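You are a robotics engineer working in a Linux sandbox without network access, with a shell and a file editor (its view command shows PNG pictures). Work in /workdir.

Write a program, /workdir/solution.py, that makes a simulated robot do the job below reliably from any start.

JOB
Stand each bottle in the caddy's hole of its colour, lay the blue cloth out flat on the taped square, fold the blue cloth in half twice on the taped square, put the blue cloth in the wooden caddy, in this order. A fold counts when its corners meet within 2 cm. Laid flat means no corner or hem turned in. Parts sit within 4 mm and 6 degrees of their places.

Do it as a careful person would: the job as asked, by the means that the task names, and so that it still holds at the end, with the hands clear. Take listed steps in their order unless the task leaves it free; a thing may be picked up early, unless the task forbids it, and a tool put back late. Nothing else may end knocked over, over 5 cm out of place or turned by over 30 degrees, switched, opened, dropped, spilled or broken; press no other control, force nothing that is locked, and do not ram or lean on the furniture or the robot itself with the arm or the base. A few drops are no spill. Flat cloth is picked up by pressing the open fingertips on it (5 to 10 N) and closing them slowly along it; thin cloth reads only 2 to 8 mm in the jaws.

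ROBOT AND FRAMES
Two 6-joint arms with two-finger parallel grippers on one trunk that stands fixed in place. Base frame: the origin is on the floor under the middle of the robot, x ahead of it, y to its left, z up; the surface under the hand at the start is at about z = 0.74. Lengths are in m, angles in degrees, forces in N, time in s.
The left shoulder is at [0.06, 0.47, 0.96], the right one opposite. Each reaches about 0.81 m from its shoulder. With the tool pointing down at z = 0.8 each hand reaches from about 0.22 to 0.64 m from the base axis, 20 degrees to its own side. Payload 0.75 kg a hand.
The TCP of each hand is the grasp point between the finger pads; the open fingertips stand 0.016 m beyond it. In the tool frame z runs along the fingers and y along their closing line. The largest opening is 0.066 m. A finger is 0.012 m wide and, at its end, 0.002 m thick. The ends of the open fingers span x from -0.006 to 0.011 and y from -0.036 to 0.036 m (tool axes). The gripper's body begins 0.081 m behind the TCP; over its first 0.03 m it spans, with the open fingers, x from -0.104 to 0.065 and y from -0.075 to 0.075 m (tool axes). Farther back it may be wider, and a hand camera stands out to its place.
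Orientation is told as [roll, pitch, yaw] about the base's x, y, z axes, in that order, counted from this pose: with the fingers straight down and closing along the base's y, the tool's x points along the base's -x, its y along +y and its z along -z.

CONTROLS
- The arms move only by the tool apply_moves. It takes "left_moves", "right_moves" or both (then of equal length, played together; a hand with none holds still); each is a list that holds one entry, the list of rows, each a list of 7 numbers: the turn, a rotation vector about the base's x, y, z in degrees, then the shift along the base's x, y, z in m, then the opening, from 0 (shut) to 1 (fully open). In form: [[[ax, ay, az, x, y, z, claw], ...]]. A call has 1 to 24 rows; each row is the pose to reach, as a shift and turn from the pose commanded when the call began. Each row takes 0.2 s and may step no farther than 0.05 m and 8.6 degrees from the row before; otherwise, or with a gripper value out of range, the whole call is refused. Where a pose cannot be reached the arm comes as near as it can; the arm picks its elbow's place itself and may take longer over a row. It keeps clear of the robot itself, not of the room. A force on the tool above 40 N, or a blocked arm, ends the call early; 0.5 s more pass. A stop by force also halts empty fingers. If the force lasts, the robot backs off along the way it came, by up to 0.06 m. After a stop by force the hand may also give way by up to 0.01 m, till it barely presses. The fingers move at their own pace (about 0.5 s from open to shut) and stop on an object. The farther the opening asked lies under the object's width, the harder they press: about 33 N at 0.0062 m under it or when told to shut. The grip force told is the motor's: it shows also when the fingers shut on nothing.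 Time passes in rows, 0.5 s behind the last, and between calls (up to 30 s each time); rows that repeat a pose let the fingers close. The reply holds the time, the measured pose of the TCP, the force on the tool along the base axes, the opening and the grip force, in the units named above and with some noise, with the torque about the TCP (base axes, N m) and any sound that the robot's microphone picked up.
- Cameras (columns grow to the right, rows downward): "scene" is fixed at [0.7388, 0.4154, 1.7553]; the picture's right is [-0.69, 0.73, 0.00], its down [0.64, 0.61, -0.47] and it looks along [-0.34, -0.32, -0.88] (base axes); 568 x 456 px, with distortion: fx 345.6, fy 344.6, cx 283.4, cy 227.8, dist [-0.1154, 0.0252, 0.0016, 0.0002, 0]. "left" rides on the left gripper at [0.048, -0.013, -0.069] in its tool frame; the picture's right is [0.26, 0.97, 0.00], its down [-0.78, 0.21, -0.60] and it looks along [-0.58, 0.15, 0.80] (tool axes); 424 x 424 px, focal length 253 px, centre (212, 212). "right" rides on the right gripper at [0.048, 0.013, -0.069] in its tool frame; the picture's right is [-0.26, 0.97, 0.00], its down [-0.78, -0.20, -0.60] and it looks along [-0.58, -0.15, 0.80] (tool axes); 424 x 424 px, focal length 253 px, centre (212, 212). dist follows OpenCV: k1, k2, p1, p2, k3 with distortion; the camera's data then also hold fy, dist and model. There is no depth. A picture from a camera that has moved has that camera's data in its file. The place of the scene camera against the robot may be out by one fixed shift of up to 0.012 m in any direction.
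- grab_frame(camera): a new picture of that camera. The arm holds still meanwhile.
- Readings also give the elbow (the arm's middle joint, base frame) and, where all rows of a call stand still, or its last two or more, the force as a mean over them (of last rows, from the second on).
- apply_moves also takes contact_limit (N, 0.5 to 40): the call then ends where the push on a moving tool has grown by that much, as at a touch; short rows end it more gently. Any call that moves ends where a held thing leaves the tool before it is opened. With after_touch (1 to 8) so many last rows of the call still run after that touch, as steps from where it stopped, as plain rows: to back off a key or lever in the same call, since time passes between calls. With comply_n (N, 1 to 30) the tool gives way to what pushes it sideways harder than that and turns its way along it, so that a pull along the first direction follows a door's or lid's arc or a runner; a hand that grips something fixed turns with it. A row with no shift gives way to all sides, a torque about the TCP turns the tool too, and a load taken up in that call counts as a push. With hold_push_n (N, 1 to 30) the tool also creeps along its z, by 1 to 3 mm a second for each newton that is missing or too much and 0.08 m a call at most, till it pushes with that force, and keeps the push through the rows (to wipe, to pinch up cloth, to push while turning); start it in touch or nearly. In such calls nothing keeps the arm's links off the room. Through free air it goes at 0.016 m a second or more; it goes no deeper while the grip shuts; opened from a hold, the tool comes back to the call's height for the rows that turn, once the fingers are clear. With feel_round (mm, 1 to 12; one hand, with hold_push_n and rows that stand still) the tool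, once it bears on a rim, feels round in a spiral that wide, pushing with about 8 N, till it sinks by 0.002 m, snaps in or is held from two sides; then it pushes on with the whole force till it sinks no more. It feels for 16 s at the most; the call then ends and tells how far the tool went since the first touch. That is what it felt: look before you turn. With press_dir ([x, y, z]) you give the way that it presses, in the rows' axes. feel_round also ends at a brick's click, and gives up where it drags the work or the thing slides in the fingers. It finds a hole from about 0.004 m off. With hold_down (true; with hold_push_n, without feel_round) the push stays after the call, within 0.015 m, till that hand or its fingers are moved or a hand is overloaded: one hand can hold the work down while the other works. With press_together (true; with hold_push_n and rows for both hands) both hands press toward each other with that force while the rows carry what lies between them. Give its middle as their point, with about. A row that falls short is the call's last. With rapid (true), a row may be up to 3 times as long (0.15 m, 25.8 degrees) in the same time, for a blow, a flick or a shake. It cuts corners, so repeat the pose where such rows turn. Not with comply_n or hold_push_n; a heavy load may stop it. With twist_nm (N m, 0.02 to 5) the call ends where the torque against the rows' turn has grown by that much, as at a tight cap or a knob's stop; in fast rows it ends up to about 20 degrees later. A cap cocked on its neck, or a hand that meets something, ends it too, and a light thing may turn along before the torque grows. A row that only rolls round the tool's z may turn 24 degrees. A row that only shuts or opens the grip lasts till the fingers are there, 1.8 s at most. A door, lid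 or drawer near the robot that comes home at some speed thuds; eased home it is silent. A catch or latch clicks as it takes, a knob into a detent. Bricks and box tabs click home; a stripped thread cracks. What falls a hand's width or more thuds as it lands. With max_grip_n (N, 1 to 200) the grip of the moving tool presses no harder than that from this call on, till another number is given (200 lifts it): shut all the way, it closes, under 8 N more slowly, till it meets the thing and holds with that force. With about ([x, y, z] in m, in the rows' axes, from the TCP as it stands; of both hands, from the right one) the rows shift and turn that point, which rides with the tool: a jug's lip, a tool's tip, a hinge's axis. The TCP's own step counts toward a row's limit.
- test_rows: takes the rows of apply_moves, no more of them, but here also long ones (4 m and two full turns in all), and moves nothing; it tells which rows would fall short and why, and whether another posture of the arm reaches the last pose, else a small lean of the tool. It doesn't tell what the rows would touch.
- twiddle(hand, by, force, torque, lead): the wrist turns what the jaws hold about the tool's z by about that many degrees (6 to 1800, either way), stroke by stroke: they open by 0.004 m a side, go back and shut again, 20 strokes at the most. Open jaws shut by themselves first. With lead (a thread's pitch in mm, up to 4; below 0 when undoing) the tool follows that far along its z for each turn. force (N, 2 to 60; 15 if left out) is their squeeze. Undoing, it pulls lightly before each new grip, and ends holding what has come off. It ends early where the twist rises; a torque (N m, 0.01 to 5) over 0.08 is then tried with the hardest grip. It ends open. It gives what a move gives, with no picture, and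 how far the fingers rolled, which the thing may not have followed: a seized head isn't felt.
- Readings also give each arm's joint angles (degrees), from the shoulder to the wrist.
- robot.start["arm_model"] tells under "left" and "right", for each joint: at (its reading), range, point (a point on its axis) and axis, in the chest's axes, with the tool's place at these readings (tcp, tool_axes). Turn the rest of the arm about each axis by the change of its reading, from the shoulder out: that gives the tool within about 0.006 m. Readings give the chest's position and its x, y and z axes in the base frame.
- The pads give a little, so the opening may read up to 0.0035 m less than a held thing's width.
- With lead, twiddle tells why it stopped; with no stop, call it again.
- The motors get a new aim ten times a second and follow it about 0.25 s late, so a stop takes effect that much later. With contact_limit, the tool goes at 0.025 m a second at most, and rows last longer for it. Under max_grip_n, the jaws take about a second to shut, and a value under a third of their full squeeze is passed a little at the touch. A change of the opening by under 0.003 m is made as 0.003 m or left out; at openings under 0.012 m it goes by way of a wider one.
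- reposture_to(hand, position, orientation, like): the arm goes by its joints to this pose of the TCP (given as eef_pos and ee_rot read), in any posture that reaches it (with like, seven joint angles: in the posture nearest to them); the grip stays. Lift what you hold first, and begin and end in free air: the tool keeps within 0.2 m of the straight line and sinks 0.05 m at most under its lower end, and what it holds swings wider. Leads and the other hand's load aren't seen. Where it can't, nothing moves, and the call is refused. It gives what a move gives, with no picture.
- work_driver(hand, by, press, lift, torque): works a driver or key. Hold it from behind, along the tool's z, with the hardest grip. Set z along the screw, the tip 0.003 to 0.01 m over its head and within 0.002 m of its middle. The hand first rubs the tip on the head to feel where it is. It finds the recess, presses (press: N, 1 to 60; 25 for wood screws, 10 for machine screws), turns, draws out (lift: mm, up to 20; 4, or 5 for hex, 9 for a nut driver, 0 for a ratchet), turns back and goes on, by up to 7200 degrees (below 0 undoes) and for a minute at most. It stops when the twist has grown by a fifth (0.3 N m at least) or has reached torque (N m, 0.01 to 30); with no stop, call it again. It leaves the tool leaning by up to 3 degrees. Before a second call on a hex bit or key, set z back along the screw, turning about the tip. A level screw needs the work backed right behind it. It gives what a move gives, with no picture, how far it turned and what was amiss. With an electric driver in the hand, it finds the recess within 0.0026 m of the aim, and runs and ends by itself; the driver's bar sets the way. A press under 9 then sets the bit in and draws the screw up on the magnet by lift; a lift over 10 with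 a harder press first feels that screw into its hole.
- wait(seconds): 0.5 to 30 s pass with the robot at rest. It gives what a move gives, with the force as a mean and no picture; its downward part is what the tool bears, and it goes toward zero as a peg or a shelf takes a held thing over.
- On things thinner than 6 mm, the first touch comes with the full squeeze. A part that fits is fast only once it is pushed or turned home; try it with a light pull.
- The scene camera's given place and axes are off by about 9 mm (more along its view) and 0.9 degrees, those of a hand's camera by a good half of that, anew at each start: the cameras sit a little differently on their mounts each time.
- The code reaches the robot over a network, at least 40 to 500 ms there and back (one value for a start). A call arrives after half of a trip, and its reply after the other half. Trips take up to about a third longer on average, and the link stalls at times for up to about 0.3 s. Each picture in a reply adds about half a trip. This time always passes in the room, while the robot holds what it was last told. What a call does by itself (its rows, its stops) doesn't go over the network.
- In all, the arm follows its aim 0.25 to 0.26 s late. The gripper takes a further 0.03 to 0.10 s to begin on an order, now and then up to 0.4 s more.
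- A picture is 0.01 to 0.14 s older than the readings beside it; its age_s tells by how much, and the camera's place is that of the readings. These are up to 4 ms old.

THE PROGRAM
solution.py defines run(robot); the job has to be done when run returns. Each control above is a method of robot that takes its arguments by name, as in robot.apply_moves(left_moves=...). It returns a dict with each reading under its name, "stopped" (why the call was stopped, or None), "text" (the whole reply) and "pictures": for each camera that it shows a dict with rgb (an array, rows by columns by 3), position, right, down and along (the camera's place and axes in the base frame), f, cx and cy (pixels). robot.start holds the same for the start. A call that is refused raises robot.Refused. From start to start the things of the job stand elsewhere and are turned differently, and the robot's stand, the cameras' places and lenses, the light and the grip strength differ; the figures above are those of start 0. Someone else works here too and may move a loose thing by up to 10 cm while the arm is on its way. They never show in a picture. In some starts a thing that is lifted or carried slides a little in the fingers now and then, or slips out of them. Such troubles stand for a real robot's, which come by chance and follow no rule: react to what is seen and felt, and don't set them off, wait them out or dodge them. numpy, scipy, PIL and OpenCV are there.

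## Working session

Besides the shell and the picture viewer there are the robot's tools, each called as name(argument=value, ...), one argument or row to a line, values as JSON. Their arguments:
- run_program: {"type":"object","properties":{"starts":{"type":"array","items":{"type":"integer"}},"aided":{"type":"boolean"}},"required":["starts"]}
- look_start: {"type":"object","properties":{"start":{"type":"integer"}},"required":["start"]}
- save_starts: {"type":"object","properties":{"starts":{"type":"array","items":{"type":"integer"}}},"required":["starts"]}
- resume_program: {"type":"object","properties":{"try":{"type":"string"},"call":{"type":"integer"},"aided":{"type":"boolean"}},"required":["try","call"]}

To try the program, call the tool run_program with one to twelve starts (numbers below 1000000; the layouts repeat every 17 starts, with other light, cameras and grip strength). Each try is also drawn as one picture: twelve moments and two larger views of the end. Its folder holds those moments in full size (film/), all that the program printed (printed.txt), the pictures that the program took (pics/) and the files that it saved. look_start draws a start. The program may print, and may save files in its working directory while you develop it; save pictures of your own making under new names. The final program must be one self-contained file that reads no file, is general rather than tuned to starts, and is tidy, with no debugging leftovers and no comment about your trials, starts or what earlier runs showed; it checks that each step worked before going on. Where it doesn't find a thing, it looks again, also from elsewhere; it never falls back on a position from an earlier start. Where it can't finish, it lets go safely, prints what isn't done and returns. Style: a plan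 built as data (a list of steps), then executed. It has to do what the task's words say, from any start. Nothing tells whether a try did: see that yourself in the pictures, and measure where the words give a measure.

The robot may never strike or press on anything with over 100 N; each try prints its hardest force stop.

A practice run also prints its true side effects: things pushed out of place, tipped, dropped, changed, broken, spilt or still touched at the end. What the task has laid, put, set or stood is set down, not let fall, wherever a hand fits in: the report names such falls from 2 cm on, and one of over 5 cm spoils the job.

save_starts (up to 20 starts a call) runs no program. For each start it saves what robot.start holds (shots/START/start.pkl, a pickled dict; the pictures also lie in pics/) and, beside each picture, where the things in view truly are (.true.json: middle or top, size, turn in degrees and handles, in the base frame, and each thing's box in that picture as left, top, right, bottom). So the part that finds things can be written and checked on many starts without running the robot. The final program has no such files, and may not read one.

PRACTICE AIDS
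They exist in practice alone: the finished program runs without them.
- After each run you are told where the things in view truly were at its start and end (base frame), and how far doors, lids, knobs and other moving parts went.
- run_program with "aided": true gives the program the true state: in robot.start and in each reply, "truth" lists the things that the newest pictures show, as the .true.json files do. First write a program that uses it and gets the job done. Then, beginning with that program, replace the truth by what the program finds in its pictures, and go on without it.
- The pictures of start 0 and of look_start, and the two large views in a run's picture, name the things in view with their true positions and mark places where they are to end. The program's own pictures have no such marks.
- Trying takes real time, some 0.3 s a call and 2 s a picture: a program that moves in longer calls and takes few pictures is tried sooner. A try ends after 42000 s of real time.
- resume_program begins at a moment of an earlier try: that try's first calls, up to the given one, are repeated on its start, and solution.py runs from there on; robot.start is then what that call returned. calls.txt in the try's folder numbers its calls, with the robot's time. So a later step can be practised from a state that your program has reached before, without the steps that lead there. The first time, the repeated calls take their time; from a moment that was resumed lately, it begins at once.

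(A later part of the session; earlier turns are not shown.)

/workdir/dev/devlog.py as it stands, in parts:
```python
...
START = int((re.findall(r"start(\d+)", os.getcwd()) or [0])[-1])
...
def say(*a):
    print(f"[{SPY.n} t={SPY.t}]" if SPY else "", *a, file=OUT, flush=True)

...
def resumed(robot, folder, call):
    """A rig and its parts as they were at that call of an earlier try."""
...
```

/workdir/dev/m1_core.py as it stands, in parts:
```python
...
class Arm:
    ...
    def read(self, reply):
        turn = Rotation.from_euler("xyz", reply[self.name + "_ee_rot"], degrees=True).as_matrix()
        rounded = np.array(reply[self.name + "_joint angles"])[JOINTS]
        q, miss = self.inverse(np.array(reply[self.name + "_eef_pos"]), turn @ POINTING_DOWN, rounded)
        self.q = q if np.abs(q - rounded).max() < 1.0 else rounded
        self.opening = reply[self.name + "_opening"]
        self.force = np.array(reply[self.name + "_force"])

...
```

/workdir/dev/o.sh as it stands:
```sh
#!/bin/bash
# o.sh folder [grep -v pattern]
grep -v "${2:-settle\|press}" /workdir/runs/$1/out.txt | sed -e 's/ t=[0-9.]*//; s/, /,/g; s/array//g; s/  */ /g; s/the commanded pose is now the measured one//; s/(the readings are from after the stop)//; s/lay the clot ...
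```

```bash
cd /workdir/dev; cat m5_cloth.py
```

```text
# ---------------------------------------------------------------- handling the cloth

TUNE = dict(bite=0.028, tip_bite=0.035, fold_bite=0.024, fold_wipe=0.03, fold2_shift=0.0, stow="spine", stow_bite=0.028, stow_wipe=0.0, stroke=0.004)
HOVER, HANG = 0.09, 0.37
INSET, PRESS, LAYER = 0.016, 7.0, 0.002
AHEAD, NOWHERE = np.array([1.0, 0.0]), np.zeros(2)
NEAR_EDGE = -0.19
# Where the left hand goes to look for the cloth, and the right hand likewise: place and heading.
SEARCH = (((-0.05, 0.3), 0), ((-0.05, 0.12), -30), ((-0.08, 0.5), 40))


def overlooking(hand):
    return to([-0.08, SIDE[hand] * 0.21, TABLE + 0.35], tool(-SIDE[hand] * 90, 10), 1.0)


class Pinch:
    """A way to take the cloth's edge: one fingertip on the table beside it, the other bite inside it."""

    def __init__(self, arm, edge, outward, bite, sense, lean, layers=1, vertex=None):
        self.arm, self.hand, self.edge, self.outward, self.bite = arm, arm.name, edge, outward, bite
        self.sense, self.lean, self.layers, self.vertex = sense, lean, layers, vertex
        self.opening, self.yaw = min(JAW, bite + 0.02), heading(outward) - 90 * sense
        self.R = exp_rot(np.cross(UP, [*outward, 0]) * np.radians(1 + layers)) @ tool(self.yaw, lean)
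        # Where the hand stood before and after it shut.
        self.start = self.grip = None

    @property
    def place(self):
        return self.edge + self.outward * (self.opening / 2 - self.bite)

    @cached_property
    def shape(self):
        return hand_shape(at(self.place), self.R, self.opening)

    @property
    def awkwardness(self):
        return abs(self.lean) / 20 + max(0.0, abs(wrap(self.yaw - self.arm.facing(self.place))) - 100) / 40

    def facing(self, way, lean=0.0):
        """The hand's axes with the held edge turned to lead the given way."""
        return tool(heading(way) - 90 * self.sense, lean)


def easiest(pinches):
    if not pinches:
        raise Trouble("the cloth is out of reach")
    return min(pinches, key=lambda pinch: pinch.awkwardness)


class Cloth:
    """Both hands' work on the cloth."""

    def __init__(self, rig, bottles):
        self.rig, self.bottles, self.arms = rig, bottles, rig.arms
        self.chance = np.random.default_rng(0)
        self.seen, self.seen_at = None, None
        self.spreads, self.strokes, self.near_misses, self.flat_sides = 0, 0, 0, CLOTH

    # Looking.

    def outline(self):
        """The cloth on and around the square, seen anew if a hand has moved since."""
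        if self.seen_at != self.rig.moves:
            self.rig.move(leg(**{hand: overlooking(hand) for hand in HANDS}), leg(rows=2, left=to(), right=to()))
            self.seen, self.seen_at = Outline([self.rig.look(hand) for hand in HANDS]), self.rig.moves
            report_cloth(self.seen)  #dev
        return self.seen

    def find(self):
        """The cloth wherever it lies."""
        heap = Outline([self.rig.look("scene")], (0.05, 0.0), 0.65)
        for place, yaw in SEARCH:
            if heap.area > HEAP_AREA:
                break
            self.rig.move(leg(**{h: to(at(np.array(place) * [1, SIDE[h]], 0.35), tool(SIDE[h] * yaw), 1.0) for h in HANDS}),
                          leg(left=to(), right=to()))
            heap = max((Outline([self.rig.look(h)], (0.05, 0.0), 0.65) for h in HANDS), key=lambda found: found.area)
        if heap.area < HEAP_AREA:
            raise Trouble("the blue cloth is not to be seen")
        return heap

    def aim_anew(self, pinch):
        """Corrects a pinch by a look from close above."""
        near = Outline([self.rig.look(pinch.hand)], pinch.place, 0.16)
        if pinch.vertex is not None:
            shifts = [v.place - pinch.vertex.place for v in near.vertices if v.outward @ pinch.vertex.outward > 0.8]
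            shift = min(shifts, key=np.linalg.norm, default=np.ones(2))
            if np.linalg.norm(shift) < 0.018:
                pinch.edge = pinch.edge + shift
                say("   vertex shift", pinch.hand, np.round(shift * 1000, 1))  #dev
                return
        steps = np.arange(0.025, -0.025, -0.001)
        inside = [step for step in steps if near.found and near.depth(pinch.edge + step * pinch.outward) > 0]
        say("   edge shift", pinch.hand, inside[:1])  #dev
        if not inside or inside[0] == steps[0]:
            raise Trouble("the cloth's edge is not where it was")
        pinch.edge = pinch.edge + inside[0] * pinch.outward

    # Pinching.

    def pinches(self, hand, edge, outward, bite, senses=(1, -1), **more):
        """The pinches at an edge that the arm can make clear of the caddy and its bottles."""
        options = [Pinch(self.arms[hand], edge, outward, bite, sense, lean, **more)
                   for sense, lean in product(senses, (0, 8, 16, 24, 32, -8, -16))]
        return [pinch for pinch in options if pinch.place[0] > NEAR_EDGE and self.is_clear(pinch.shape)
                and all(pinch.arm.reaches(at(pinch.place, height), pinch.R) for height in (0, 0.04))]

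    def is_clear(self, shape):
        caddy, low = self.bottles.caddy, shape[shape[:, 2] < TABLE + RIM + 0.008, :2]
        return self.bottles.clearance(shape) > 0.012 and not (caddy.covers(low, 0.008) & ~caddy.in_tray(low, -0.008)).any()

    def holds(self, hand):
        return self.arms[hand].claw < 0.01 and self.arms[hand].opening > 0.0004

    def take(self, *pinches, look=True):
        """Presses the open fingertips down, shuts them slowly and lifts a little."""
        rig, hands = self.rig, [pinch.hand for pinch in pinches]

        def at_height(height):
            floors = {p: p.layers * LAYER / 2 + CADDY_FLOOR * self.bottles.caddy.in_tray(p.place) for p in pinches}
            return {p.hand: to(at(p.place, floors[p] + height), p.R, p.opening / JAW) for p in pinches}

        if look:
            rig.move(leg(**{p.hand: to(at(p.place, HOVER), p.R, 1.0) for p in pinches}), leg(**{h: to() for h in hands}))
            for pinch in pinches:
                self.aim_anew(pinch)
        rig.move(leg(0.03, **at_height(0.02)), leg(0.01, **at_height(0.007)))
        rig.settle(hands, 0.003)
        rig.move(leg(**at_height(0.0)), free=False)
        push = rig.press(hands, PRESS)
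        for pinch in pinches:
            pinch.start = pinch.arm.pose()[0][:2]
            rig.look(pinch.hand, "down")  #dev
        for rows in (6, 2, 1):
            with suppress(Stopped):
                rig.move(leg(rows=rows, **{h: to(claw=0.0, press=push[h] + 1) for h in hands}),
                         leg(rows=2, **{h: to(press=push[h]) for h in hands}), free=False, max_grip_n=200)
                break
        for pinch in pinches:
            pinch.grip = pinch.arm.pose()[0][:2]
            say("   shut", pinch.hand, "lean", pinch.lean, "off", np.round((pinch.start - pinch.place) * 1000, 1), "slid out", round((pinch.grip - pinch.start) @ pinch.outward * 1000, 1), "F", pinch.arm.force)  #dev
        rig.move(leg(0.012, rows=2, **{pinch.hand: to(at(pinch.grip, 0.028)) for pinch in pinches}))
        for pinch in pinches:  #dev
            rig.look(pinch.hand, "up"); report_hold(pinch)  #dev
        self.check_holds(hands)

    def check_holds(self, hands):
        if not all(self.holds(hand) for hand in hands):
            raise Trouble("the cloth is not in the fingers")

    def release(self, hands, way=NOWHERE, wipe=0.0, opening=0.046, lift=HOVER):
        """Opens the hands with their trailing fingers at rest, strokes on by wipe, and lifts them off."""
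        def opened(advance, rise=0.0):
            goals = {}
            for hand in hands:
                p, R = self.arms[hand].aim
                p = p + np.r_[way, 0] * (opening / 2 + advance)
                slope = abs(self.arms[hand].eased(p, R)[2, 1])
                goals[hand] = to(p + (rise + slope * opening / 2) * UP, claw=opening / JAW)
            return goals

        self.rig.move(leg(rows=3, **opened(0.0)), leg(0.012, rows=2, **opened(wipe)), leg(0.025, **opened(wipe, lift)), free=False)

    def heap_on_square(self, hand):
        """Carries the cloth that hangs from one hand to the square, and draws it out there."""
        mirror = [1, SIDE[hand]]
        self.rig.move(leg(0.03, **{hand: to(at(self.arms[hand].aim[0], 0.3))}), leg(**{OTHER[hand]: resting(OTHER[hand])}),
                      leg(**{hand: to(at(np.array([-0.1, -0.05]) * mirror, 0.27), tool(-45 * SIDE[hand]))}),
                      leg(0.035, **{hand: to(at(np.array([0.03, 0.05]) * mirror, 0.05))}),
                      leg(0.03, **{hand: to(at(np.array([0.07, 0.08]) * mirror, 0.02))}))
        self.release([hand])

    def set_free(self):
        """Lays down what the hands still hold, and lifts them off."""
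        holding = [hand for hand in HANDS if self.holds(hand)]
        places = {hand: self.arms[hand].aim[0] for hand in HANDS}
        empty = {h: to(at(places[h], max(0.14, places[h][2] - TABLE)), claw=1.0) for h in HANDS if h not in holding}
        if empty:
            self.rig.move(leg(rows=2, **{h: to(claw=max(self.arms[h].claw, 0.5)) for h in empty}), leg(0.03, **empty))
        if len(holding) == 1 and (places[holding[0]][2] > TABLE + 0.15 or (np.abs(places[holding[0]][:2]) > SQUARE_HALF).any()):
            self.heap_on_square(holding[0])
        elif holding:
            middle = np.mean([places[h][:2] for h in holding], 0)
            shift = np.clip(middle, -0.12, 0.12) - middle
            self.rig.move(leg(0.03, **{h: to(at(places[h][:2] + shift, 0.012)) for h in holding}), free=False)
            self.release(holding)

    # Bringing it to the square.

    def middle_pinch(self, heap):
        """A pinch with both fingertips on the cloth, as near its middle as may be."""
        spots = [spot for spot in grid(heap.centre, 0.16, 0.02) if heap.depth(spot) > 0.012]
        for spot in sorted(spots, key=lambda spot: dist(spot, heap.centre)):
            hand = HANDS[int(spot[1] < 0)]
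            ways = [along(self.arms[hand].facing(spot) + 90 + turn) for turn in (0, -45, 45)]
            options = [pinch for way in ways for pinch in self.pinches(hand, spot + 0.013 * way, way, 0.046, [1], layers=2)]
            if options:
                return easiest(options)
        raise Trouble("the cloth is out of reach")

    def fetch(self):
        """Takes the cloth by its middle and lays it on the square."""
        pinch = self.middle_pinch(self.find())
        for height in (0.22, 0.14):
            hand = pinch.hand
            self.rig.move(leg(**{hand: to(at(pinch.place, height), pinch.R, 1.0), OTHER[hand]: resting(OTHER[hand])}), leg(**{hand: to()}))
            heap = Outline([self.rig.look(hand)], pinch.place, 0.22)
            if not heap.found:
                raise Trouble("the cloth is not where it was")
            pinch = self.middle_pinch(heap)
        say("FETCH", pinch.hand, pinch.place)  #dev
        self.rig.move(leg(**{pinch.hand: to(at(pinch.place, HOVER), pinch.R, 1.0)}))
        self.take(pinch, look=False)
        self.heap_on_square(pinch.hand)

    # Opening it up.

    def trail(self, pinch):
        """Lets the cloth hang from one hand and draws it out across the square; the other hand then looks."""
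        hand, other, side = pinch.hand, OTHER[pinch.hand], SIDE[pinch.hand]
        start, end = np.array([-0.18, -0.14 * side]), np.array([0.11, 0.17 * side])
        way = unit(end - start)
        R = tool(heading(way) - 90 * side)
        self.rig.move(leg(**{hand: to(at((pinch.grip + start) / 2, 0.25)), other: resting(other)}),
                      leg(**{hand: to(at(start, HANG), R)}), leg(rows=3, **{hand: to()}),
                      leg(0.035, **{hand: to(at(end - 0.11 * way, 0.04))}), leg(0.03, **{hand: to(at(end, 0.02))}))
        self.check_holds([hand])
        self.rig.move(leg(**{other: overlooking(other)}), leg(**{other: to()}))
        outline = Outline([self.rig.look(other)])
        SPY.log[-1]["tag"] = "trail"; report_hold(pinch)  #dev
        return outline

    def tip_pinches(self, hand, vertex):
        """The pinches at a pointed place, each with how little it is liked."""
        return [(pinch.awkwardness + abs(turn) / 25 + 1.5 * (pinch.sense != SIDE[hand]), pinch) for turn in (0, -25, 25)
                for pinch in self.pinches(hand, vertex.place, along(heading(vertex.outward) + turn), TUNE["tip_bite"], vertex=vertex)]

    def first_hold(self, outline):
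        options = [(min(vertex.unlike_corner, 6.0) + cost / 2 + self.chance.random(), pinch)
                   for vertex in sorted(outline.vertices, key=lambda v: v.unlike_corner)[:5]
                   for hand in HANDS for cost, pinch in self.tip_pinches(hand, vertex)]
        return min(options, key=lambda option: option[0], default=(0, None))[1]

    def second_hold(self, holder, outline):
        """Where the free hand takes the trailing cloth, and how long the trail is."""
        p, R = holder.pose()
        length = np.linalg.norm(outline.points - p[:2], axis=1).max() if outline.found else 0.0
        options = []
        for vertex in outline.vertices:
            span, flaw = dist(vertex.place, p[:2]), min(vertex.unlike_corner, 4.0) / 2
            dislike = flaw + 60 * (length - span)
            if length > 0.29:
                dislike = min(dislike + 1.5, 2 * flaw + 60 * max(0.0, span - 0.265) + 100 * max(0.0, 0.21 - span))
            if dislike < 6:
                options += [(dislike + cost / 3, pinch) for cost, pinch in self.tip_pinches(OTHER[holder.name], vertex)
                            if cdist(pinch.shape, hand_shape(p, R)).min() > 0.035]
        if not options:
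            raise Trouble("the trailing cloth shows no tip to take")
        return min(options, key=lambda option: option[0])[1], length

    def open_up(self, held):
        """Passes the cloth from hand to hand by its lowest tip till both hold it far apart, and lays it out."""
        say("OPEN UP", held.hand, np.round(held.edge, 3), round(held.vertex.unlike_corner, 1))  #dev
        self.rig.move(leg(**{OTHER[held.hand]: resting(OTHER[held.hand])}))
        self.take(held)
        for passes in range(4):
            second, length = self.second_hold(held.arm, self.trail(held))
            say("TRAIL", round(length, 3), (np.round(second.edge, 3), round(dist(second.edge, held.arm.pose()[0][:2]), 3), round(second.vertex.angle), round(second.vertex.unlike_corner, 1)))  #dev
            self.take(second)
            if length > 0.24 or passes == 3:
                break
            self.release([held.hand])
            held = second
        self.lay_out(AHEAD, dict.fromkeys(HANDS, tool(0)), 0.11, 0.36)
        self.release(HANDS)

    def lay_out(self, way, axes, end, widest):
        """Lets the cloth hang taut between both hands and draws it out on the square, the given way."""
        rig = self.rig
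        left, right = (self.arms[h].pose()[0][:2] for h in HANDS)
        width, turn = dist(left, right) - 0.01, wrap(heading(left - right) - 90)

        def pair(middle, height, share=0.0):
            return {h: to(at(middle + SIDE[h] * width / 2 * along(90 + share * turn), height), None if share else axes[h]) for h in HANDS}

        start = -0.21 * way
        halfway = {h: (*goal[:1], between((*self.arms[h].aim, 0, 0), (goal[0], axes[h], 0, 0), [0.5])[0][1], *goal[2:])
                   for h, goal in pair((left + right) / 4 + 0.3 * start, 0.24, 0.5).items()}
        rig.move(leg(0.03, **pair((left + right) / 2, 0.14, 1.0)), leg(**halfway), leg(**pair(0.6 * start, 0.3)), leg(**pair(start, 0.28)))
        while width < widest:
            self.check_holds(HANDS)
            width += 0.012
            rig.move(leg(rows=2, **pair(start, 0.28)), free=False)
            reached = dist(*(self.arms[h].pose()[0] for h in HANDS))
            say("   stretch", round(width, 3), round(reached, 3), [self.arms[h].force.tolist() for h in HANDS], [self.arms[h].opening for h in HANDS])  #dev
            if reached < width - 0.009:
                width = reached - 0.001
                break
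        self.check_holds(HANDS)
        rig.look("scene", "hang")  #dev
        rig.move(leg(rows=2, **pair(start, 0.28)), leg(0.03, **pair((end - 0.07) * way, 0.04)),
                 leg(0.02, **pair((end - 0.01) * way, 0.015)), leg(0.01, **pair(end * way, 0.005)), free=False)
        show(rig, "laid"); [rig.look(h, "laid") for h in HANDS]  #dev

    def hem_pinches(self, left, right, outward, bite):
        """The best two pinches for the hem between two corners, with how little they are liked; or None."""
        options = []
        for hand, corner, other in (("left", left, right), ("right", right, left)):
            inward = unit(other.place - corner.place)
            sense = 1 if wrap(heading(outward) - heading(inward)) > 0 else -1
            options.append(self.pinches(hand, corner.place + INSET * inward, outward, bite, [sense], vertex=corner))
        pairs = [(sum(abs(pinch.lean - 16) / 30 for pinch in pair), pair) for pair in product(*options)
                 if cdist(pair[0].shape, pair[1].shape).min() > 0.045]
        return min(pairs, key=lambda option: option[0], default=None)

    def best_hem(self, outline):
        """The two pinches for the likeliest hem that the hands can take, or None."""
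        options = []
        for doubt, first, second in sorted(outline.hems(), key=lambda hem: hem[0])[:6]:
            outward = along(heading(second.place - first.place) - 90)
            best = self.hem_pinches(*sorted((first, second), key=lambda vertex: -vertex.place[1]), outward, TUNE["bite"])
            say("  hem", round(doubt, 1), np.round(first.place, 3), np.round(second.place, 3), best and (round(best[0], 1), [p.lean for p in best[1]]))  #dev
            if best:
                options.append((doubt + best[0] / 2 + (1 + self.spreads) * self.chance.random(), best[1]))
        return min(options, key=lambda option: option[0], default=(0, None))[1]

    def spread(self, pair):
        """Takes the cloth by the ends of one hem and lays it out."""
        say("SPREAD", [np.round(p.edge, 3) for p in pair])  #dev
        self.take(*pair)
        way = AHEAD * pair[0].sense
        self.lay_out(way, {pinch.hand: pinch.facing(way, 16) for pinch in pair}, CLOTH.mean() / 2 - pair[0].bite - 0.012 * way[0], 0.245)
        self.release(HANDS, way, 0.03)

    def stroke(self, corner, outward):
        """Strokes a curled corner outward with the shut fingertips, just clear of the flat cloth."""
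        pinch = easiest([pinch for hand in HANDS for pinch in self.pinches(hand, corner, outward, 0.01)])
        hand, R, start = pinch.hand, tool(pinch.yaw, pinch.lean), corner - 0.07 * outward
        say("STROKE", hand, corner)  #dev
        self.rig.move(leg(**{hand: to(at(start, HOVER), R, 1.0), OTHER[hand]: resting(OTHER[hand])}), leg(**{hand: to()}))
        self.rig.look(hand, "before")  #dev
        self.rig.move(leg(0.03, **{hand: to(at(start, 0.025), claw=0.05)}), leg(0.008, **{hand: to(at(start, 0.012))}))
        self.rig.settle([hand], 0.004, 0.001)
        self.rig.move(leg(0.004, **{hand: to(at(start, TUNE["stroke"]))}), leg(0.012, **{hand: to(at(corner + 0.005 * outward, TUNE["stroke"]))}), free=False)
        show(self.rig, "stroked", hand); self.rig.look(hand, "stroked")  #dev
        self.rig.move(leg(0.025, **{hand: to(at(corner + 0.005 * outward, HOVER), claw=1.0)}))
        self.rig.look(hand, "after")  #dev

    def is_flat(self):
        outline, slack = self.outline(), 0.007 + 0.001 * min(self.near_misses, 4)
        flat = outline.found and outline.is_spread(slack) and outline.gaps.max() < 0.005 + slack and outline.is_on_square()
        if flat:
            self.flat_sides = outline.sides
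        return flat

    def flatten(self):
        """Does the next thing toward a cloth that lies flat on the square."""
        outline = self.outline()
        if outline.area < HEAP_AREA or np.abs(outline.centre).max() > SQUARE_HALF.min():
            return self.fetch()
        self.near_misses += outline.is_spread(0.015)
        if outline.is_spread(0.015) and outline.is_on_square() and 0.011 < outline.gaps.max() < 0.035 and self.strokes < 2:
            self.strokes += 1
            corner = outline.box[outline.gaps.argmax()]
            return self.stroke(corner, unit(corner - outline.centre))
        pair = self.spreads < 4 and outline.area > 0.42 * CLOTH.prod() and self.best_hem(outline)
        self.spreads, self.strokes = (self.spreads + 1 if pair else 0), 0
        if pair:
            return self.spread(pair)
        held = self.first_hold(outline)
        return self.open_up(held) if held else self.fetch()

    # Folding.

    def turn_over(self, pinches, targets):
        """Carries held edges in an arc to lie on the targets, and lets go."""
        hands, way = [pinch.hand for pinch in pinches], -unit(sum(pinch.outward for pinch in pinches))
        ends = {}
        for pinch, target in zip(pinches, targets):
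            dragged = pinch.opening / 2 + (pinch.grip - pinch.start) @ pinch.outward
            ends[pinch.hand] = target + pinch.outward * (dragged + pinch.bite - 0.004)
            say("   target", pinch.hand, np.round(target * 1000), "dragged", round(dragged * 1000), "end", np.round(ends[pinch.hand] * 1000))  #dev
        rise = np.mean([dist(pinch.grip, ends[pinch.hand]) for pinch in pinches]) / 2

        def station(share, height):
            return leg(0.025, **{p.hand: to(at(p.grip + share * (ends[p.hand] - p.grip), height)) for p in pinches})

        self.rig.move(station(0.2, 0.52 * rise), station(0.5, 0.85 * rise), station(0.75, 0.6 * rise))
        [self.rig.look(h, "arc") for h in hands]; say("   corners", cloth_mm())  #dev
        self.rig.move(station(0.96, 0.028), station(0.98, 0.02))
        self.check_holds(hands)
        self.rig.settle(hands, 0.003, 0.002)
        self.rig.move(leg(0.008, **{p.hand: to(at(ends[p.hand], 0.004 + 2 * p.layers * LAYER)) for p in pinches}), free=False)
        show(self.rig, "set", *hands); [self.rig.look(h, "set") for h in hands]; say("   corners", cloth_mm())  #dev
        self.release(hands, way, TUNE["fold_wipe"], pinches[0].opening)
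        [self.rig.look(h, "off") for h in hands]; say("   corners", cloth_mm())  #dev

    def fold_once(self):
        """Lays the far hem on the near one."""
        say("FOLD 1")  #dev
        near_right, far_right, far_left, near_left = self.outline().corners()
        best = self.hem_pinches(far_left, far_right, along(heading(far_left.place - far_right.place) - 90), TUNE["fold_bite"])
        if best is None:
            raise Trouble("the far corners are out of reach")
        self.take(*best[1])
        inward = INSET * unit(near_right.place - near_left.place)
        self.turn_over(best[1], (near_left.place + inward, near_right.place - inward))

    def is_folded(self, parts):
        outline = self.outline()
        return outline.found and (np.abs(outline.sides - self.flat_sides / parts) < 0.035).all() and outline.area > 0.75 * outline.sides.prod()

    def is_halved(self):
        return self.is_folded([2, 1])

    def fold_twice(self):
        """Lays the left end of the halved cloth on its right end."""
        say("FOLD 2")  #dev
        near_right, far_right, far_left, near_left = self.outline().corners()
        share = 0.5 - TUNE["fold2_shift"]
        edge, target = (near.place + share * (far.place - near.place) for near, far in ((near_left, far_left), (near_right, far_right)))
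        pinch = easiest(self.pinches("left", edge, unit(edge - target), TUNE["fold_bite"], [1], layers=2))
        self.rig.move(leg(right=resting("right")))
        self.take(pinch)
        self.turn_over([pinch], [target])

    def is_quartered(self):
        return self.is_folded([2, 2])

    # Putting it away.

    def stow(self):
        """Takes the folded cloth by one side and draws it into the caddy's tray."""
        say("STOW", TUNE["stow"])  #dev
        outline, caddy = self.outline(), self.bottles.caddy
        near_right, far_right, far_left, near_left = outline.box
        edge = {"spine": near_left + far_left, "open": near_right + far_right, "hems": near_left + near_right, "far": far_left + far_right, "corner": 2 * near_right}[TUNE["stow"]] / 2
        middle = outline.box.mean(0)
        pinch = easiest(self.pinches("right", edge, unit(edge - middle), TUNE["stow_bite"], layers=4))
        self.rig.move(leg(left=resting("left")))
        self.take(pinch)
        way = along(caddy.yaw + (45 if TUNE["stow"] == "corner" else 90) * pinch.sense)
        hang = 2 * dist(edge, middle) - pinch.bite
        R, end = pinch.facing(way, -5), caddy.tray + way * (hang - pinch.bite) / 2
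        start, height = end - (hang + 0.01) * way, hang + 0.08
        self.rig.move(leg(0.02, right=to(at((pinch.grip + middle) / 2, 0.6 * hang))), leg(0.025, right=to(at(middle + [0.03, 0], height))),
                      leg(0.03, right=to(at(caddy.tray + 0.19 * along(caddy.yaw + 80), height), R)),
                      leg(0.025, right=to(at(start, height))), leg(rows=3, right=to()))
        self.rig.look("scene", "hang"); self.rig.look("right", "hangr"); say("   corners", cloth_mm())  #dev
        self.check_holds(["right"])
        self.rig.move(leg(0.02, right=to(at(start, CADDY_FLOOR + hang + 0.015))),
                      leg(0.015, right=to(at(end - 0.02 * way, CADDY_FLOOR + 0.03))),
                      leg(0.01, right=to(at(end, CADDY_FLOOR + 0.012))), free=False)
        self.rig.look("right", "set"); say("   corners", cloth_mm())  #dev
        self.release(["right"], way, TUNE["stow_wipe"], 0.036, 0.14)

    def is_stowed(self):
        if self.seen_at == self.rig.moves and self.is_quartered() and self.outline().is_on_square():
            return False
        caddy = self.bottles.caddy
        self.rig.move(leg(right=to(at(caddy.tray, 0.2), tool(caddy.yaw), 1.0)), leg(rows=2, right=to()))
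        outline = Outline([self.rig.look("right")], caddy.tray, 0.2, CADDY_FLOOR + 4 * LAYER)
        SPY.log[-1]["tag"] = "end"; say("END", cloth_mm(), outline.found and (np.round(outline.sides, 3), np.round(outline.gaps, 3)))  #dev
        return outline.area > HEAP_AREA and caddy.in_tray(outline.points, 0.004).all()
```

```bash
cd /workdir/dev; cat m6_plan.py; cat r1.py; cat r1a.py; cat devlog.py
```

```text
# ---------------------------------------------------------------- the plan

class Step(NamedTuple):
    """One part of the job. act is repeated till is_done sees its result; set_free tidies up after a mishap."""

    name: str
    is_done: Callable
    act: Callable
    set_free: Callable
    tries: int
    # Whether the step can only begin on what the one before it has left.
    builds_on_last: bool = False


def make_plan(rig):
    bottles = Bottles(rig)
    cloth = Cloth(rig, bottles)
    return [
        Step("find the taped square", rig.has_bearings, rig.get_bearings, rig.rest, 3),
        Step("stand each bottle in its hole", bottles.all_stand, bottles.stand_next, bottles.set_free, 20),
        Step("lay the cloth flat on the square", cloth.is_flat, cloth.flatten, cloth.set_free, TUNE.get("rounds", 40)),
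        Step("fold the cloth in half", cloth.is_halved, cloth.fold_once, cloth.set_free, 8, True),
        Step("fold the cloth in half again", cloth.is_quartered, cloth.fold_twice, cloth.set_free, 8, True),
        Step("put the cloth in the caddy", cloth.is_stowed, cloth.stow, cloth.set_free, 6, True),
        Step("take the hands clear", rig.is_resting, rig.rest, rig.rest, 2),
    ]


def execute(plan, mishaps):
    """Works through the plan, going back where an earlier result is lost; gives the steps left undone."""
    index, tries = 0, [0] * len(plan)
    while index < len(plan):
        step = plan[index]
        try:
            if step.is_done():
                say("DONE", step.name); SPY.save()  #dev
                index += 1
                continue
            if step.builds_on_last and not plan[index - 1].is_done():
                index -= 1
                continue
            if tries[index] < step.tries and not TUNE.get("late", bool)():
                step.act()
        except mishaps as mishap:
            print(f"{step.name}: {mishap}")
            say("MISHAP", step.name, mishap)  #dev
            for _ in range(3):
                with suppress(*mishaps):
                    step.set_free()
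                    break
        tries[index] += 1
        if tries[index] > step.tries:
            break
    return plan[index:]


def run(robot):
    rig, mishaps = Rig(robot), (Trouble, robot.Refused)
    undone = execute(make_plan(rig), mishaps)
    if undone:
        with suppress(*mishaps):
            rig.rest()
    print("Not done: " + "; ".join(step.name for step in undone) if undone else "All steps are done.")
def ridge(self, hand, place, way, width, senses=(1, -1), layers=1, leans=(0, 8, 16, 24, -8, -16)):
    out = []
    for sense, lean in product(senses, leans):
        p = Pinch(self.arms[hand], place, way, width / 2, sense, lean, layers)
        p.opening, p.R = width, tool(p.yaw, lean)
        if self.is_clear(p.shape) and all(p.arm.reaches(at(p.place, h), p.R) for h in (0, 0.04)):
            out.append(p)
    return out

def tilted(R, way, degrees):
    return exp_rot(np.cross(UP, [*way, 0]) * np.radians(degrees)) @ R

def lay_down(self, pinches, way, end, length, floor=0.0, tilt=28, drag=0.03, via=None, gap=0.014, taut=0.004):
    """end: where the middle of the grips ends"""
    rig, hands = self.rig, [p.hand for p in pinches]
    middle = np.mean([p.grip for p in pinches], 0)
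    across = along(heading(way) + 90)
    turn = heading(way) - heading(sum(p.outward for p in pinches))
    def station(place, height, share):
        return {p.hand: to(at(place + ((p.grip - middle) @ along(heading(p.outward) + 90)) * (1 + (taut / 0.24)) * across, floor + height), tilted(tool(p.yaw + turn, p.lean), way, tilt * share)) for p in pinches}
    start = end - (length + drag) * way
    high = length + 0.02
    rig.move(leg(0.02, **station(middle, 0.6 * length, 0)), leg(0.02, **station(middle, high, 0)), *(via or []), leg(0.02, **station(start, high, 0)), leg(rows=3, **station(start, high, 0)))
    rig.look("scene", "hang"); rig.look(hands[0], "hangr"); say("   hang", cloth_mm(), spread_of())
    self.check_holds(hands)
    rig.move(leg(0.012, **station(start + 0.25 * (end - start), 0.85 * length, 0.2)), leg(0.015, **station(start + 0.75 * (end - start), 0.3 * length, 0.8)), leg(0.01, **station(end, 0.006 + LAYER * pinches[0].layers, 1)), free=False)
    rig.look(hands[0], "set"); say("   set", cloth_mm(), spread_of())
    out = unit(np.r_[way * np.sin(np.radians(tilt)), np.cos(np.radians(tilt))])
    P = {h: self.arms[h].aim[0] + gap / 2 * np.sin(np.radians(tilt)) * UP for h in hands}
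    rig.move(leg(rows=2, **{h: to(P[h], claw=gap / JAW) for h in hands}), leg(**{h: to() for h in hands}), leg(0.01, **{h: to(P[h] + 0.03 * out + 0.01 * np.r_[way, 0]) for h in hands}), leg(0.03, **{h: to(P[h] + 0.04 * out + 0.07 * UP, claw=1.0) for h in hands}), free=False)
    [rig.look(h, "off") for h in hands]; say("   off", cloth_mm(), spread_of())

def fold1(self, width=0.034, inset=0.02, end=(-0.13, 0.015)):
    o = self.outline(); nr, fr, fl, nl = o.box
    way, across = unit(nr + nl - fr - fl), unit(nl + fl - nr - fr)
    pl = [p for p in ridge(self, "left", (nl + fl) / 2 - inset * across, way, width, [-1], leans=(16,))][0]
    pr = [p for p in ridge(self, "right", (nr + fr) / 2 + inset * across, way, width, [1], leans=(16,))][0]
    say("FOLD 1", pl.yaw, pr.yaw, pl.place, pr.place)
    self.rig.move(leg(**{p.hand: to(at(p.place, HOVER), p.R, 1.0) for p in (pl, pr)}), leg(left=to(), right=to()))
    [self.rig.look(h, "hover") for h in HANDS]
    self.take(pl, pr, look=False)
    say("   up", cloth_mm())
    lay_down(self, [pl, pr], -AHEAD, np.array(end), o.sides[0] / 2 - width / 2)

def fold2(self, width=0.04, share=0.5):
    o = self.outline(); nr, fr, fl, nl = o.box
    way = unit(nr + fr - nl - fl)
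    p = easiest(ridge(self, "right", (nr + nl) / 2 * (1 - share) + (fr + fl) / 2 * share, way, width, [-1], 2))
    say("FOLD 2", p.yaw, p.lean, p.place)
    self.rig.move(leg(right=to(at(p.place, HOVER), p.R, 1.0), left=resting("left")), leg(right=to()))
    self.rig.look("right", "hover")
    self.take(p, look=False)
    say("   up", cloth_mm())
    lay_down(self, [p], np.array([0, -1.0]), np.array([0.0, -0.06]), o.sides[1] / 2 - width / 2)

def sweep(self, hand, edge, outward, bite, sense, lean, thick=0.0028, margin=0.007, most=14, follow=1.0):
    rig, arm = self.rig, self.arms[hand]
    p = Pinch(arm, edge, outward, bite, sense, lean, 2)
    p.opening = bite + margin
    def R(opening):
        return tilted(tool(p.yaw, lean), outward, min(most, np.degrees(np.arctan2(thick, opening))))
    p.R = R(p.opening)
    rig.move(leg(**{hand: to(at(p.place, HOVER), p.R, 1.0)}), leg(**{hand: to()}))
    self.aim_anew(p)
    goal = lambda h: {hand: to(at(p.place, thick / 2 + h), p.R, p.opening / JAW)}
    rig.move(leg(0.03, **goal(0.025)), leg(0.01, **goal(0.012)))
    rig.settle([hand], 0.002)
    rig.move(leg(0.006, **goal(0.0)), free=False)
    push = rig.press([hand], PRESS)[hand]
    p.start = arm.pose()[0][:2]
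    rig.look(hand, "down"); show(rig, "down", hand)
    legs = [leg(**{hand: to(at(p.place - follow * outward * (p.opening - w) / 2, thick / 2), R(w), w / JAW, push)}) for w in np.linspace(p.opening, 0, 8)[1:]]
    for legs in (legs, legs[-1:], legs[-1:]):
        with suppress(Stopped):
            rig.move(*legs, leg(rows=2, **{hand: to(press=push)}), free=False, max_grip_n=200)
            break
    p.grip = arm.pose()[0][:2]
    say("   shut", hand, "off", np.round((p.start - p.place) * 1000, 1), "slid out", round((p.grip - p.start) @ outward * 1000, 1), "F", arm.force, arm.opening)
    rig.look(hand, "shut"); say("   shut", cloth_mm())
    rig.move(leg(0.012, rows=2, **{hand: to(at(p.grip - 0.005 * outward, 0.03), tool(p.yaw, lean))}))
    rig.look(hand, "up"); report_hold(p)
    return p

def fold2e(self, bite=0.026, share=0.55, lean=24, hand="left", tilt=0, short=0.004, **more):
    rig = self.rig
    o = self.outline(); nr, fr, fl, nl = o.box
    edge, target = nl + share * (fl - nl), nr + share * (fr - nr)
    outward = unit(edge - target)
    say("FOLD 2", edge, target)
    other = OTHER[hand]
    rig.move(leg(**{other: resting(other)}))
    p = sweep(self, hand, edge, outward, bite, 1, lean, **more)
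    end = target + outward * (bite - short)
    rise = dist(p.grip, end) / 2
    st = lambda s, h, t=0: leg(0.02, **{hand: to(at(p.grip + s * (end - p.grip), h), tilted(tool(p.yaw, lean), -outward, t))})
    rig.move(st(0.2, 0.55 * rise), st(0.5, 0.88 * rise), st(0.75, 0.62 * rise, tilt / 2))
    rig.look(hand, "arc"); say("   arc", cloth_mm())
    rig.move(st(0.94, 0.035, tilt), st(0.96, 0.028, tilt))
    if hand == "left":
        rig.move(leg(right=to(at([0.1, -0.25], 0.28), tool(90))), leg(right=to(at([0.12, -0.14], 0.2), tool(165))), leg(right=to()))
        rig.look("right", "watch")
    rig.look(hand, "near"); say("   near", cloth_mm())
    rig.settle([hand], 0.003, 0.003)
    rig.move(leg(0.008, **{hand: to(at(end, 0.012))}), free=False)
    rig.look(hand, "set"); show(rig, "set", hand); say("   set", cloth_mm(), spread_of())
    if hand == "left": rig.look("right", "watch")
    self.release([hand], -outward, 0.0, 0.03)
    rig.look(hand, "off"); say("   off", cloth_mm(), spread_of())
    if hand == "left":
        rig.look("right", "watch")
        rig.move(leg(right=to(at([0.1, -0.25], 0.28), tool(90))))
@harness
def run(robot):
    rig, bottles, cloth = resumed(robot, "008_start12", 176)
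    fold1(cloth)
    cloth.outline(); say(spread_of())
    fold2e(cloth)
    cloth.outline(); say(spread_of())
# ---------------------------------------------------------------- development harness (not in the final program)
import os, pickle, re, time, traceback
np.set_printoptions(suppress=True, linewidth=200, precision=4)
START = int((re.findall(r"start(\d+)", os.getcwd()) or [0])[-1])
OUT = open("out.txt", "w") if "runs" in os.getcwd() else None
SPY = None

def say(*a):
    print(f"[{SPY.n} t={SPY.t}]" if SPY else "", *a, file=OUT, flush=True)

class Spy:
    def __init__(self, robot):
        global SPY
        SPY = self
        self.robot, self.start, self.Refused = robot, robot.start, robot.Refused
        self.n, self.t, self.truth, self.log, self.calls, self.tag = 0, 0, robot.start.get("truth"), [], [], ""
        self.last, self.origin, self.known, self.rig = robot.start, np.array([0.432, 0, 0]), {}, None
        self.note(robot.start)
    def note(self, r):
        if "left_eef_pos" in r: self.last, self.t = r, r["t"]
        for x in r.get("truth") or []:
            self.known[x["name"] + (" top" if "top" in x else "")] = x
            if x["name"] == "taped square": self.origin = np.array([*x["top"][:2], 0])
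    def __getattr__(self, name):
        def call(**k):
            r = getattr(self.robot, name)(**k)
            self.n += 1
            self.note(r)
            self.calls.append((name, k, {a: b for a, b in r.items() if a != "pictures"}))
            if r.get("stopped"): say("STOPPED", r["stopped"])
            extra = [l for l in r.get("text", "").split("\n") if name != "grab_frame" and l and not l.startswith(("t:", "left_", "right_", "chest", "left joints", "right joints"))]
            if extra: say("   ", extra)
            return r
        return call
    def cloth(self):
        c = self.known.get("blue cloth")
        return None if c is None else np.array(c["own_corners"]) - self.origin
    def save(self):
        pickle.dump(self.log, open("log.pkl", "wb"))
        pickle.dump(dict(start=self.start, calls=self.calls), open("calls.pkl", "wb"))

_look = Rig.look
def logged_look(self, camera, tag=""):
    view = _look(self, camera)
    if SPY:
        SPY.rig = self
        state = {k: v for k, v in view.__dict__.items() if k in ("p", "R", "focal", "centre", "lens", "tool")}
        SPY.log.append(dict(n=SPY.n, t=SPY.t, cam=camera, tag=tag or SPY.tag, jpg=cv2.imencode(".png", view.rgb)[1], view=state, clear=np.packbits(view.clear > 0.5),
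                            truth=dict(SPY.known), origin=SPY.origin, hands={h: (*a.pose(), a.opening) for h, a in self.arms.items()},
                            cal=(self.calibration.errors, self.calibration.evidence, self.calibration.information.astype(np.float64), self.calibration.rough_stand)))
    return view
Rig.look = logged_look

def show(rig, tag, *hands):
    for h in hands or HANDS:
        a = rig.arms[h]; p, R = a.pose()
        say(tag, h, "p", p, "miss mm", np.round((p - a.aim[0]) * 1000, 1), "deg", round(turn_between(R, a.aim[1]), 1), "F", a.force, "op", a.opening)

def truth_of(colour, place):
    x = SPY.known.get(colour + " squeeze bottle")
    return None if x is None or place is None else (np.round((place - (np.array(x["centre"]) - SPY.origin)[:2]) * 1000, 1).tolist(), round(x["centre"][2] - 0.794, 4), x["tilt"])

def report_bottles(b):
    c = SPY.known.get("wooden caddy")
    say("BOTTLES caddy", np.round(b.caddy.middle, 4), round(b.caddy.yaw, 1), "".join(k[0] for k in b.caddy.colours), "true", c and np.array(c["centre"]) - SPY.origin - [0.0825, 0, 0], "stood", {k: truth_of(k, b.caddy.hole(k)) for k in b.stood}, "loose", {k: truth_of(k, p) for k, p in b.loose.items()})

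def cloth_mm():
    C = SPY.cloth()
    return None if C is None else np.round((C - at([0, 0])) * 1000).astype(int).tolist()

def report_cloth(o):
    SPY.log[-1]["tag"], SPY.log[-2]["tag"] = "surveyr", "surveyl"
    say("SURVEY open", SPY.known.get("blue cloth", {}).get("lies_open"), cloth_mm(), "area", round(o.area / 0.265 ** 2, 2), o.found and [np.round(np.array(x) * k).astype(int).tolist() for x, k in zip((o.sides, o.skew, o.gaps), (1000, 1, 1000))])

def report_hold(pinch):
    C = SPY.cloth()
    say("   hold", pinch.hand, "op", round(pinch.arm.opening * 1000, 1), "corners at", None if C is None else np.round(np.linalg.norm(C - pinch.arm.pose()[0], axis=1) * 1000).astype(int).tolist())

def harness(body):
    def run(robot):
        spy = Spy(robot)
        t = time.time()
        try:
            body(spy)
        except Exception:
            say(traceback.format_exc()); print("EXCEPTION")
        finally:
            say("real seconds", round(time.time() - t)); spy.save()
    return run

def resumed(robot, folder, call):
    """A rig and its parts as they were at that call of an earlier try."""
    old = pickle.load(open(f"/workdir/runs/{folder}/calls.pkl", "rb"))
    log = [e for e in pickle.load(open(f"/workdir/runs/{folder}/log.pkl", "rb")) if e["n"] <= call]
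    robot.start = old["start"]
    robot.known, robot.origin = dict(log[-1]["truth"]), log[-1]["origin"]
    rig = Rig(robot)
    cache = f"/workdir/tmp/cal_{folder}.pkl"
    cal = log[-1].get("cal") or (pickle.load(open(cache, "rb")) if os.path.exists(cache) else None)
    c = rig.calibration
    rig.square_found = True
    if cal:
        c.errors, c.evidence, c.information, c.rough_stand = cal
    else:
        c.rough_stand = np.r_[-robot.origin[:2], 0]
        for hand, arm in rig.arms.items():
            rig.calibrate_mount(arm, View(old["start"]["pictures"][hand]))
    reply = robot.wait(seconds=0.5)
    for arm in rig.arms.values():
        arm.read(reply); arm.resume(); arm.claw = min(1.0, arm.opening / JAW)
        if cal: arm.mount_known, arm.calibrations = True, 3
    if not cal:
        rig.get_bearings()
        pickle.dump((c.errors, c.evidence, c.information, c.rough_stand), open(cache, "wb"))
    bottles = Bottles(rig)
    bottles.caddy = Caddy((np.array(robot.known["wooden caddy"]["centre"]) - robot.origin)[:2] - [0.0825, 0], 0.0, ["black", "teal", "violet", "white"])
    bottles.stood = set(COLOURS)
    return rig, bottles, Cloth(rig, bottles)

def spread_of(C=None):
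    C = SPY.cloth() if C is None else C
    D = cdist(C, C) * 1000
    return np.round(D[np.triu_indices(4, 1)]).astype(int).tolist()
```

```bash
cd /workdir; ls runs | tail -8; sed -n 205,222p runs/009_start12/calls.txt | cut -c1-150; dev/o.sh runs/009_start12 | cut -c1-220 | head -50; cat dev/dl.py; cat dev/build.py
```

```text
008_start18
008_start19
008_start20
008_start21
008_start22
008_start23
009_start12
010_start12
205 276.1 s grab_frame
206 279.8 s apply_moves
207 279.8 s grab_frame
208 280.0 s grab_frame
209 284.2 s apply_moves
210 284.2 s grab_frame
211 286.9 s apply_moves
212 286.9 s grab_frame
213 287.1 s grab_frame
214 289.4 s apply_moves
215 289.5 s grab_frame
216 289.7 s grab_frame
217 293.2 s apply_moves
218 293.3 s grab_frame
219 294.9 s apply_moves
220 295.7 s apply_moves
221 296.9 s apply_moves
222 296.9 s grab_frame
"""offline helpers: load logged views, make sheets"""
import pickle,sys,glob,os
os.chdir('/workdir/dev')
for _p in sorted(glob.glob('m[0-9]_*.py')): exec(compile(open(_p).read(),_p,'exec'))
from sheet import sheet
def say(*a):
    if VERBOSE: print(*a)
VERBOSE=bool(os.environ.get('V'))
np.set_printoptions(suppress=True,linewidth=200,precision=4)
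def load(run,start): return pickle.load(open(f'/workdir/runs/{int(run):03d}_start{start}/log.pkl','rb'))
def starts(run): return sorted(int(d.split('start')[-1]) for d in glob.glob(f'/workdir/runs/{int(run):03d}_start*'))
def view_of(e):
    v=View.__new__(View); v.__dict__.update(e['view']); v.rgb=cv2.imdecode(e['jpg'],1)
    v.log=np.log(cv2.GaussianBlur(v.rgb.astype(np.float32),(0,0),0.7)+4)
    v.clear=np.unpackbits(e['clear'])[:v.rgb.shape[0]*v.rgb.shape[1]].reshape(v.rgb.shape[:2]).astype(np.float32); return v
def corners(e):
    c=e['truth'].get('blue cloth'); return None if c is None else np.array(c['own_corners'])-e['origin']
def plan_image(v,half=0.26,cell=0.0013,centre=(0,0),h=0.003):
    g=np.arange(half,-half,-cell); P=at(np.stack(np.meshgrid(g+centre[0],g+centre[1],indexing='ij'),-1),h)
    return v.sample(v.rgb,P), (lambda p:(int((half+centre[1]-p[1])/cell),int((half+centre[0]-p[0])/cell)))
def draw(e,mode='raw',label='',marks=True):
    v=view_of(e); c=corners(e)
    if mode=='plan':
        im,px=plan_image(v); pts=[] if c is None else [px(v.hit(v.project(p),0.003)) for p in c]
    else:
        im=v.rgb; pts=[] if c is None else [tuple(int(x) for x in np.clip(v.project(p),-999,999)) for p in c]
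    im=np.ascontiguousarray(im[...,::-1])
    if marks:
        for i,p in enumerate(pts): cv2.circle(im,p,3,[(0,0,255),(0,255,0),(0,255,255),(255,0,255)][i],1)
    if mode=='raw' and e['cam']!='scene': im=np.ascontiguousarray(im[::-1,::-1]) if False else im
    if mode=='zoom' and c is not None:
        m=np.mean(pts,0).astype(int); r=90 if e['cam']=='scene' else 150
        im=cv2.resize(cv2.getRectSubPix(im,(2*r,2*r),(float(m[0]),float(m[1]))),(400,400),interpolation=cv2.INTER_CUBIC)
    cv2.putText(im,f"{label} {e['n']} {e['tag']}",(4,22),0,0.7,(0,0,255),2); return im
def draw_outline(es,label='',half=0.26,cell=0.0013,centre=(0,0),o=None):
    vs=[view_of(e) for e in es]; o=o or Outline(vs); im,px=plan_image(vs[0],half,cell,centre); im=np.ascontiguousarray(im[...,::-1])
    if len(vs)>1:
        im2=plan_image(vs[1],half,cell,centre)[0][...,::-1]; g=np.arange(half,-half,-cell); P=at(np.stack(np.meshgrid(g+centre[0],g+centre[1],indexing='ij'),-1))
        bad=vs[0].sample(vs[0].clear,P)<0.99; im[bad]=im2[bad]
    if o.found:
        for p,t in zip(o.points[::2],o.true_edge[::2]): cv2.circle(im,px(p),0,(255,255,255) if t else (0,0,255))
        for v in o.vertices:
            cv2.line(im,px(v.place),px(v.place+0.015*v.outward),(0,255,255),1); cv2.putText(im,f"{v.angle:.0f}/{v.unlike_corner:.1f}",px(v.place+0.03*v.outward+[0,0.03]),0,0.42,(0,255,255),1)
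    c=corners(es[0])
    if c is not None:
        for i,p in enumerate(c): cv2.circle(im,px(p),3,[(0,0,255),(0,255,0),(0,160,255),(255,0,255)][i],1)
    cv2.putText(im,f"{label} {es[0]['n']} {es[0]['tag']}",(4,18),0,0.6,(0,0,255),2); return im
def save(ims,cols,size,name='sheet'): cv2.imwrite(f'/workdir/tmp/{name}.png',sheet(ims,cols,size))
if __name__=='__main__':
    # dl.py RUN starts|all tag[:mode],tag[:mode] cols size
    run=sys.argv[1]; ss=starts(run) if sys.argv[2]=='all' else sys.argv[2].split(','); ims=[]
    for s in ss:
        L=load(run,s)
        for t in sys.argv[3].split(','):
            t,_,mode=t.partition(':'); es=[e for e in L if t=='all' or e['tag']==t or (t.endswith('*') and e['tag'].startswith(t[:-1]))]
            ims+=[draw(e,mode or 'raw',f's{s}') for e in es] or [np.zeros((9,9,3),np.uint8)]
    save(ims,int(sys.argv[4]),int(sys.argv[5]))
import sys,glob,os,shutil
os.chdir('/workdir/dev')
parts=sorted(glob.glob('m[0-9]_*.py'))
if sys.argv[1:] and sys.argv[1]!='final': parts+=['devlog.py']+sys.argv[1:]
src='\n\n'.join(open(p).read().rstrip('\n')+'\n' for p in parts)
if sys.argv[1:]==['final']: src=''.join(l for l in src.splitlines(True) if not l.rstrip().endswith('#dev'))
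compile(src,'solution.py','exec')
open('../solution.py','w').write(src); print(parts,len(src.split('\n')),'lines')grep: /workdir/runs/runs/009_start12/out.txt: No such file or directory
```

```bash
cd /workdir; dev/o.sh 009_start12 | cut -c1-200 | head -40; mkdir -p tmp/queue tmp/taken
cat > dev/rq.py <<'EOF'
@harness
def run(robot):
    import glob
    for f in sorted(glob.glob(f"/workdir/tmp/queue/s{START}_*.py")):
        try:
            os.rename(f, "job.py")
        except OSError:
            continue
        break
    code = open("job.py").read()
    say("JOB", time.strftime("%H:%M:%S"), code.strip().replace("\n", " ; "))
    exec(code, globals(), dict(robot=robot))
EOF
cat > dev/q.sh <<'EOF'
#!/bin/bash
# q.sh START FOLDER CALL 'code' : queue a job
f=/workdir/tmp/queue/s$1_$(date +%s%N).py
printf 'rig, bottles, cloth = resumed(robot, "%s", %s)\n%s\n' "$2" "$3" "$4" > $f
EOF
chmod +x dev/q.sh; cat dev/o.sh
dev/q.sh 12 008_start12 176 'fold2e(cloth); cloth.outline(); say(spread_of())'
dev/q.sh 12 008_start12 176 'fold2e(cloth, bite=0.018, tilt=35); cloth.outline(); say(spread_of())'
cd dev; python3 build.py r1.py rq.py
```

```text
[12] calibrated [(4,False),(4,False)] [-0.4325 0.0063 0. ]
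[16] SURVEY open 1.0 [[-150,-126,1],[-117,149,4],[133,114,1],[104,-147,8]] area 0.97 [[256,275],-6,[3,7,12,6]]
[16] FOLD 1 263.9113391041579 83.91133910415789 [0.0051 0.115 ] [-0.0198 -0.1183]
[26] shut left lean 16 off [ 1.9 -2.5] slid out -0.8 F [-5.2 4.4 10.2]
[26] shut right lean 16 off [2.9 1.7] slid out -1.4 F [-3.8 -4.3 10.7]
[28] hold left op 1.5 corners at [275,112,122,273]
[29] hold right op 2.2 corners at [113,276,273,106]
[29] up [[-125,-127,1],[-96,150,4],[128,118,1],[85,-148,8]]
[32] hang [[86,-141,22],[74,134,17],[84,135,18],[106,-133,26]] [275,276,22,10,269,269]
[34] set [[57,-140,1],[57,135,1],[66,135,1],[54,-136,9]] [275,275,9,9,271,271]
[37] off [[57,-140,1],[58,135,1],[66,134,1],[56,-136,9]] [275,274,9,8,271,270]
[40] SURVEY open 0.52 [[57,-140,1],[58,135,1],[66,134,1],[56,-136,9]] area 0.49 [[129,277],-3,[8,5,10,12]]
[40] [275,274,9,8,271,270]
[40] FOLD 2 -2.993004984450934 16 [0.0028 0.001 ]
[47] shut right lean 16 off [2.4 0.5] slid out 0.4 F [-0.2 1.1 10.5]
[49] hold right op 2.2 corners at [141,144,128,121]
[49] up [[29,-140,1],[59,132,1],[80,103,1],[26,-121,9]]
[52] hang [[-30,12,1],[35,86,1],[20,83,27],[17,54,24]] [98,91,67,30,43,29]
[54] set [[-35,5,1],[-3,110,1],[20,50,15],[7,29,1]] [110,72,48,66,82,28]
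[56] off [[-35,5,1],[-4,111,1],[20,51,14],[7,29,1]] [110,73,48,66,83,29]
[59] SURVEY open 0.3 [[-35,5,1],[-4,111,1],[20,51,14],[7,29,1]] area 0.25 [[143,182],45,[45,53,4,24]]
[59] [110,73,48,66,83,29]
[59] real seconds 529
#!/bin/bash
# o.sh folder [grep -v pattern]
grep -v "${2:-settle\|press}" /workdir/runs/$1/out.txt | sed -e 's/ t=[0-9.]*//; s/, /,/g; s/array//g; s/  */ /g; s/the commanded pose is now the measured one//; s/(the readings are from after the stop)//; s/lay the cloth flat on the square//' | grep -v "\['stop" | cut -c1-220
['m1_core.py', 'm2_see_bottles.py', 'm3_see_cloth.py', 'm4_bottles.py', 'm5_cloth.py', 'm6_plan.py', 'devlog.py', 'r1.py', 'rq.py'] 2091 lines
```

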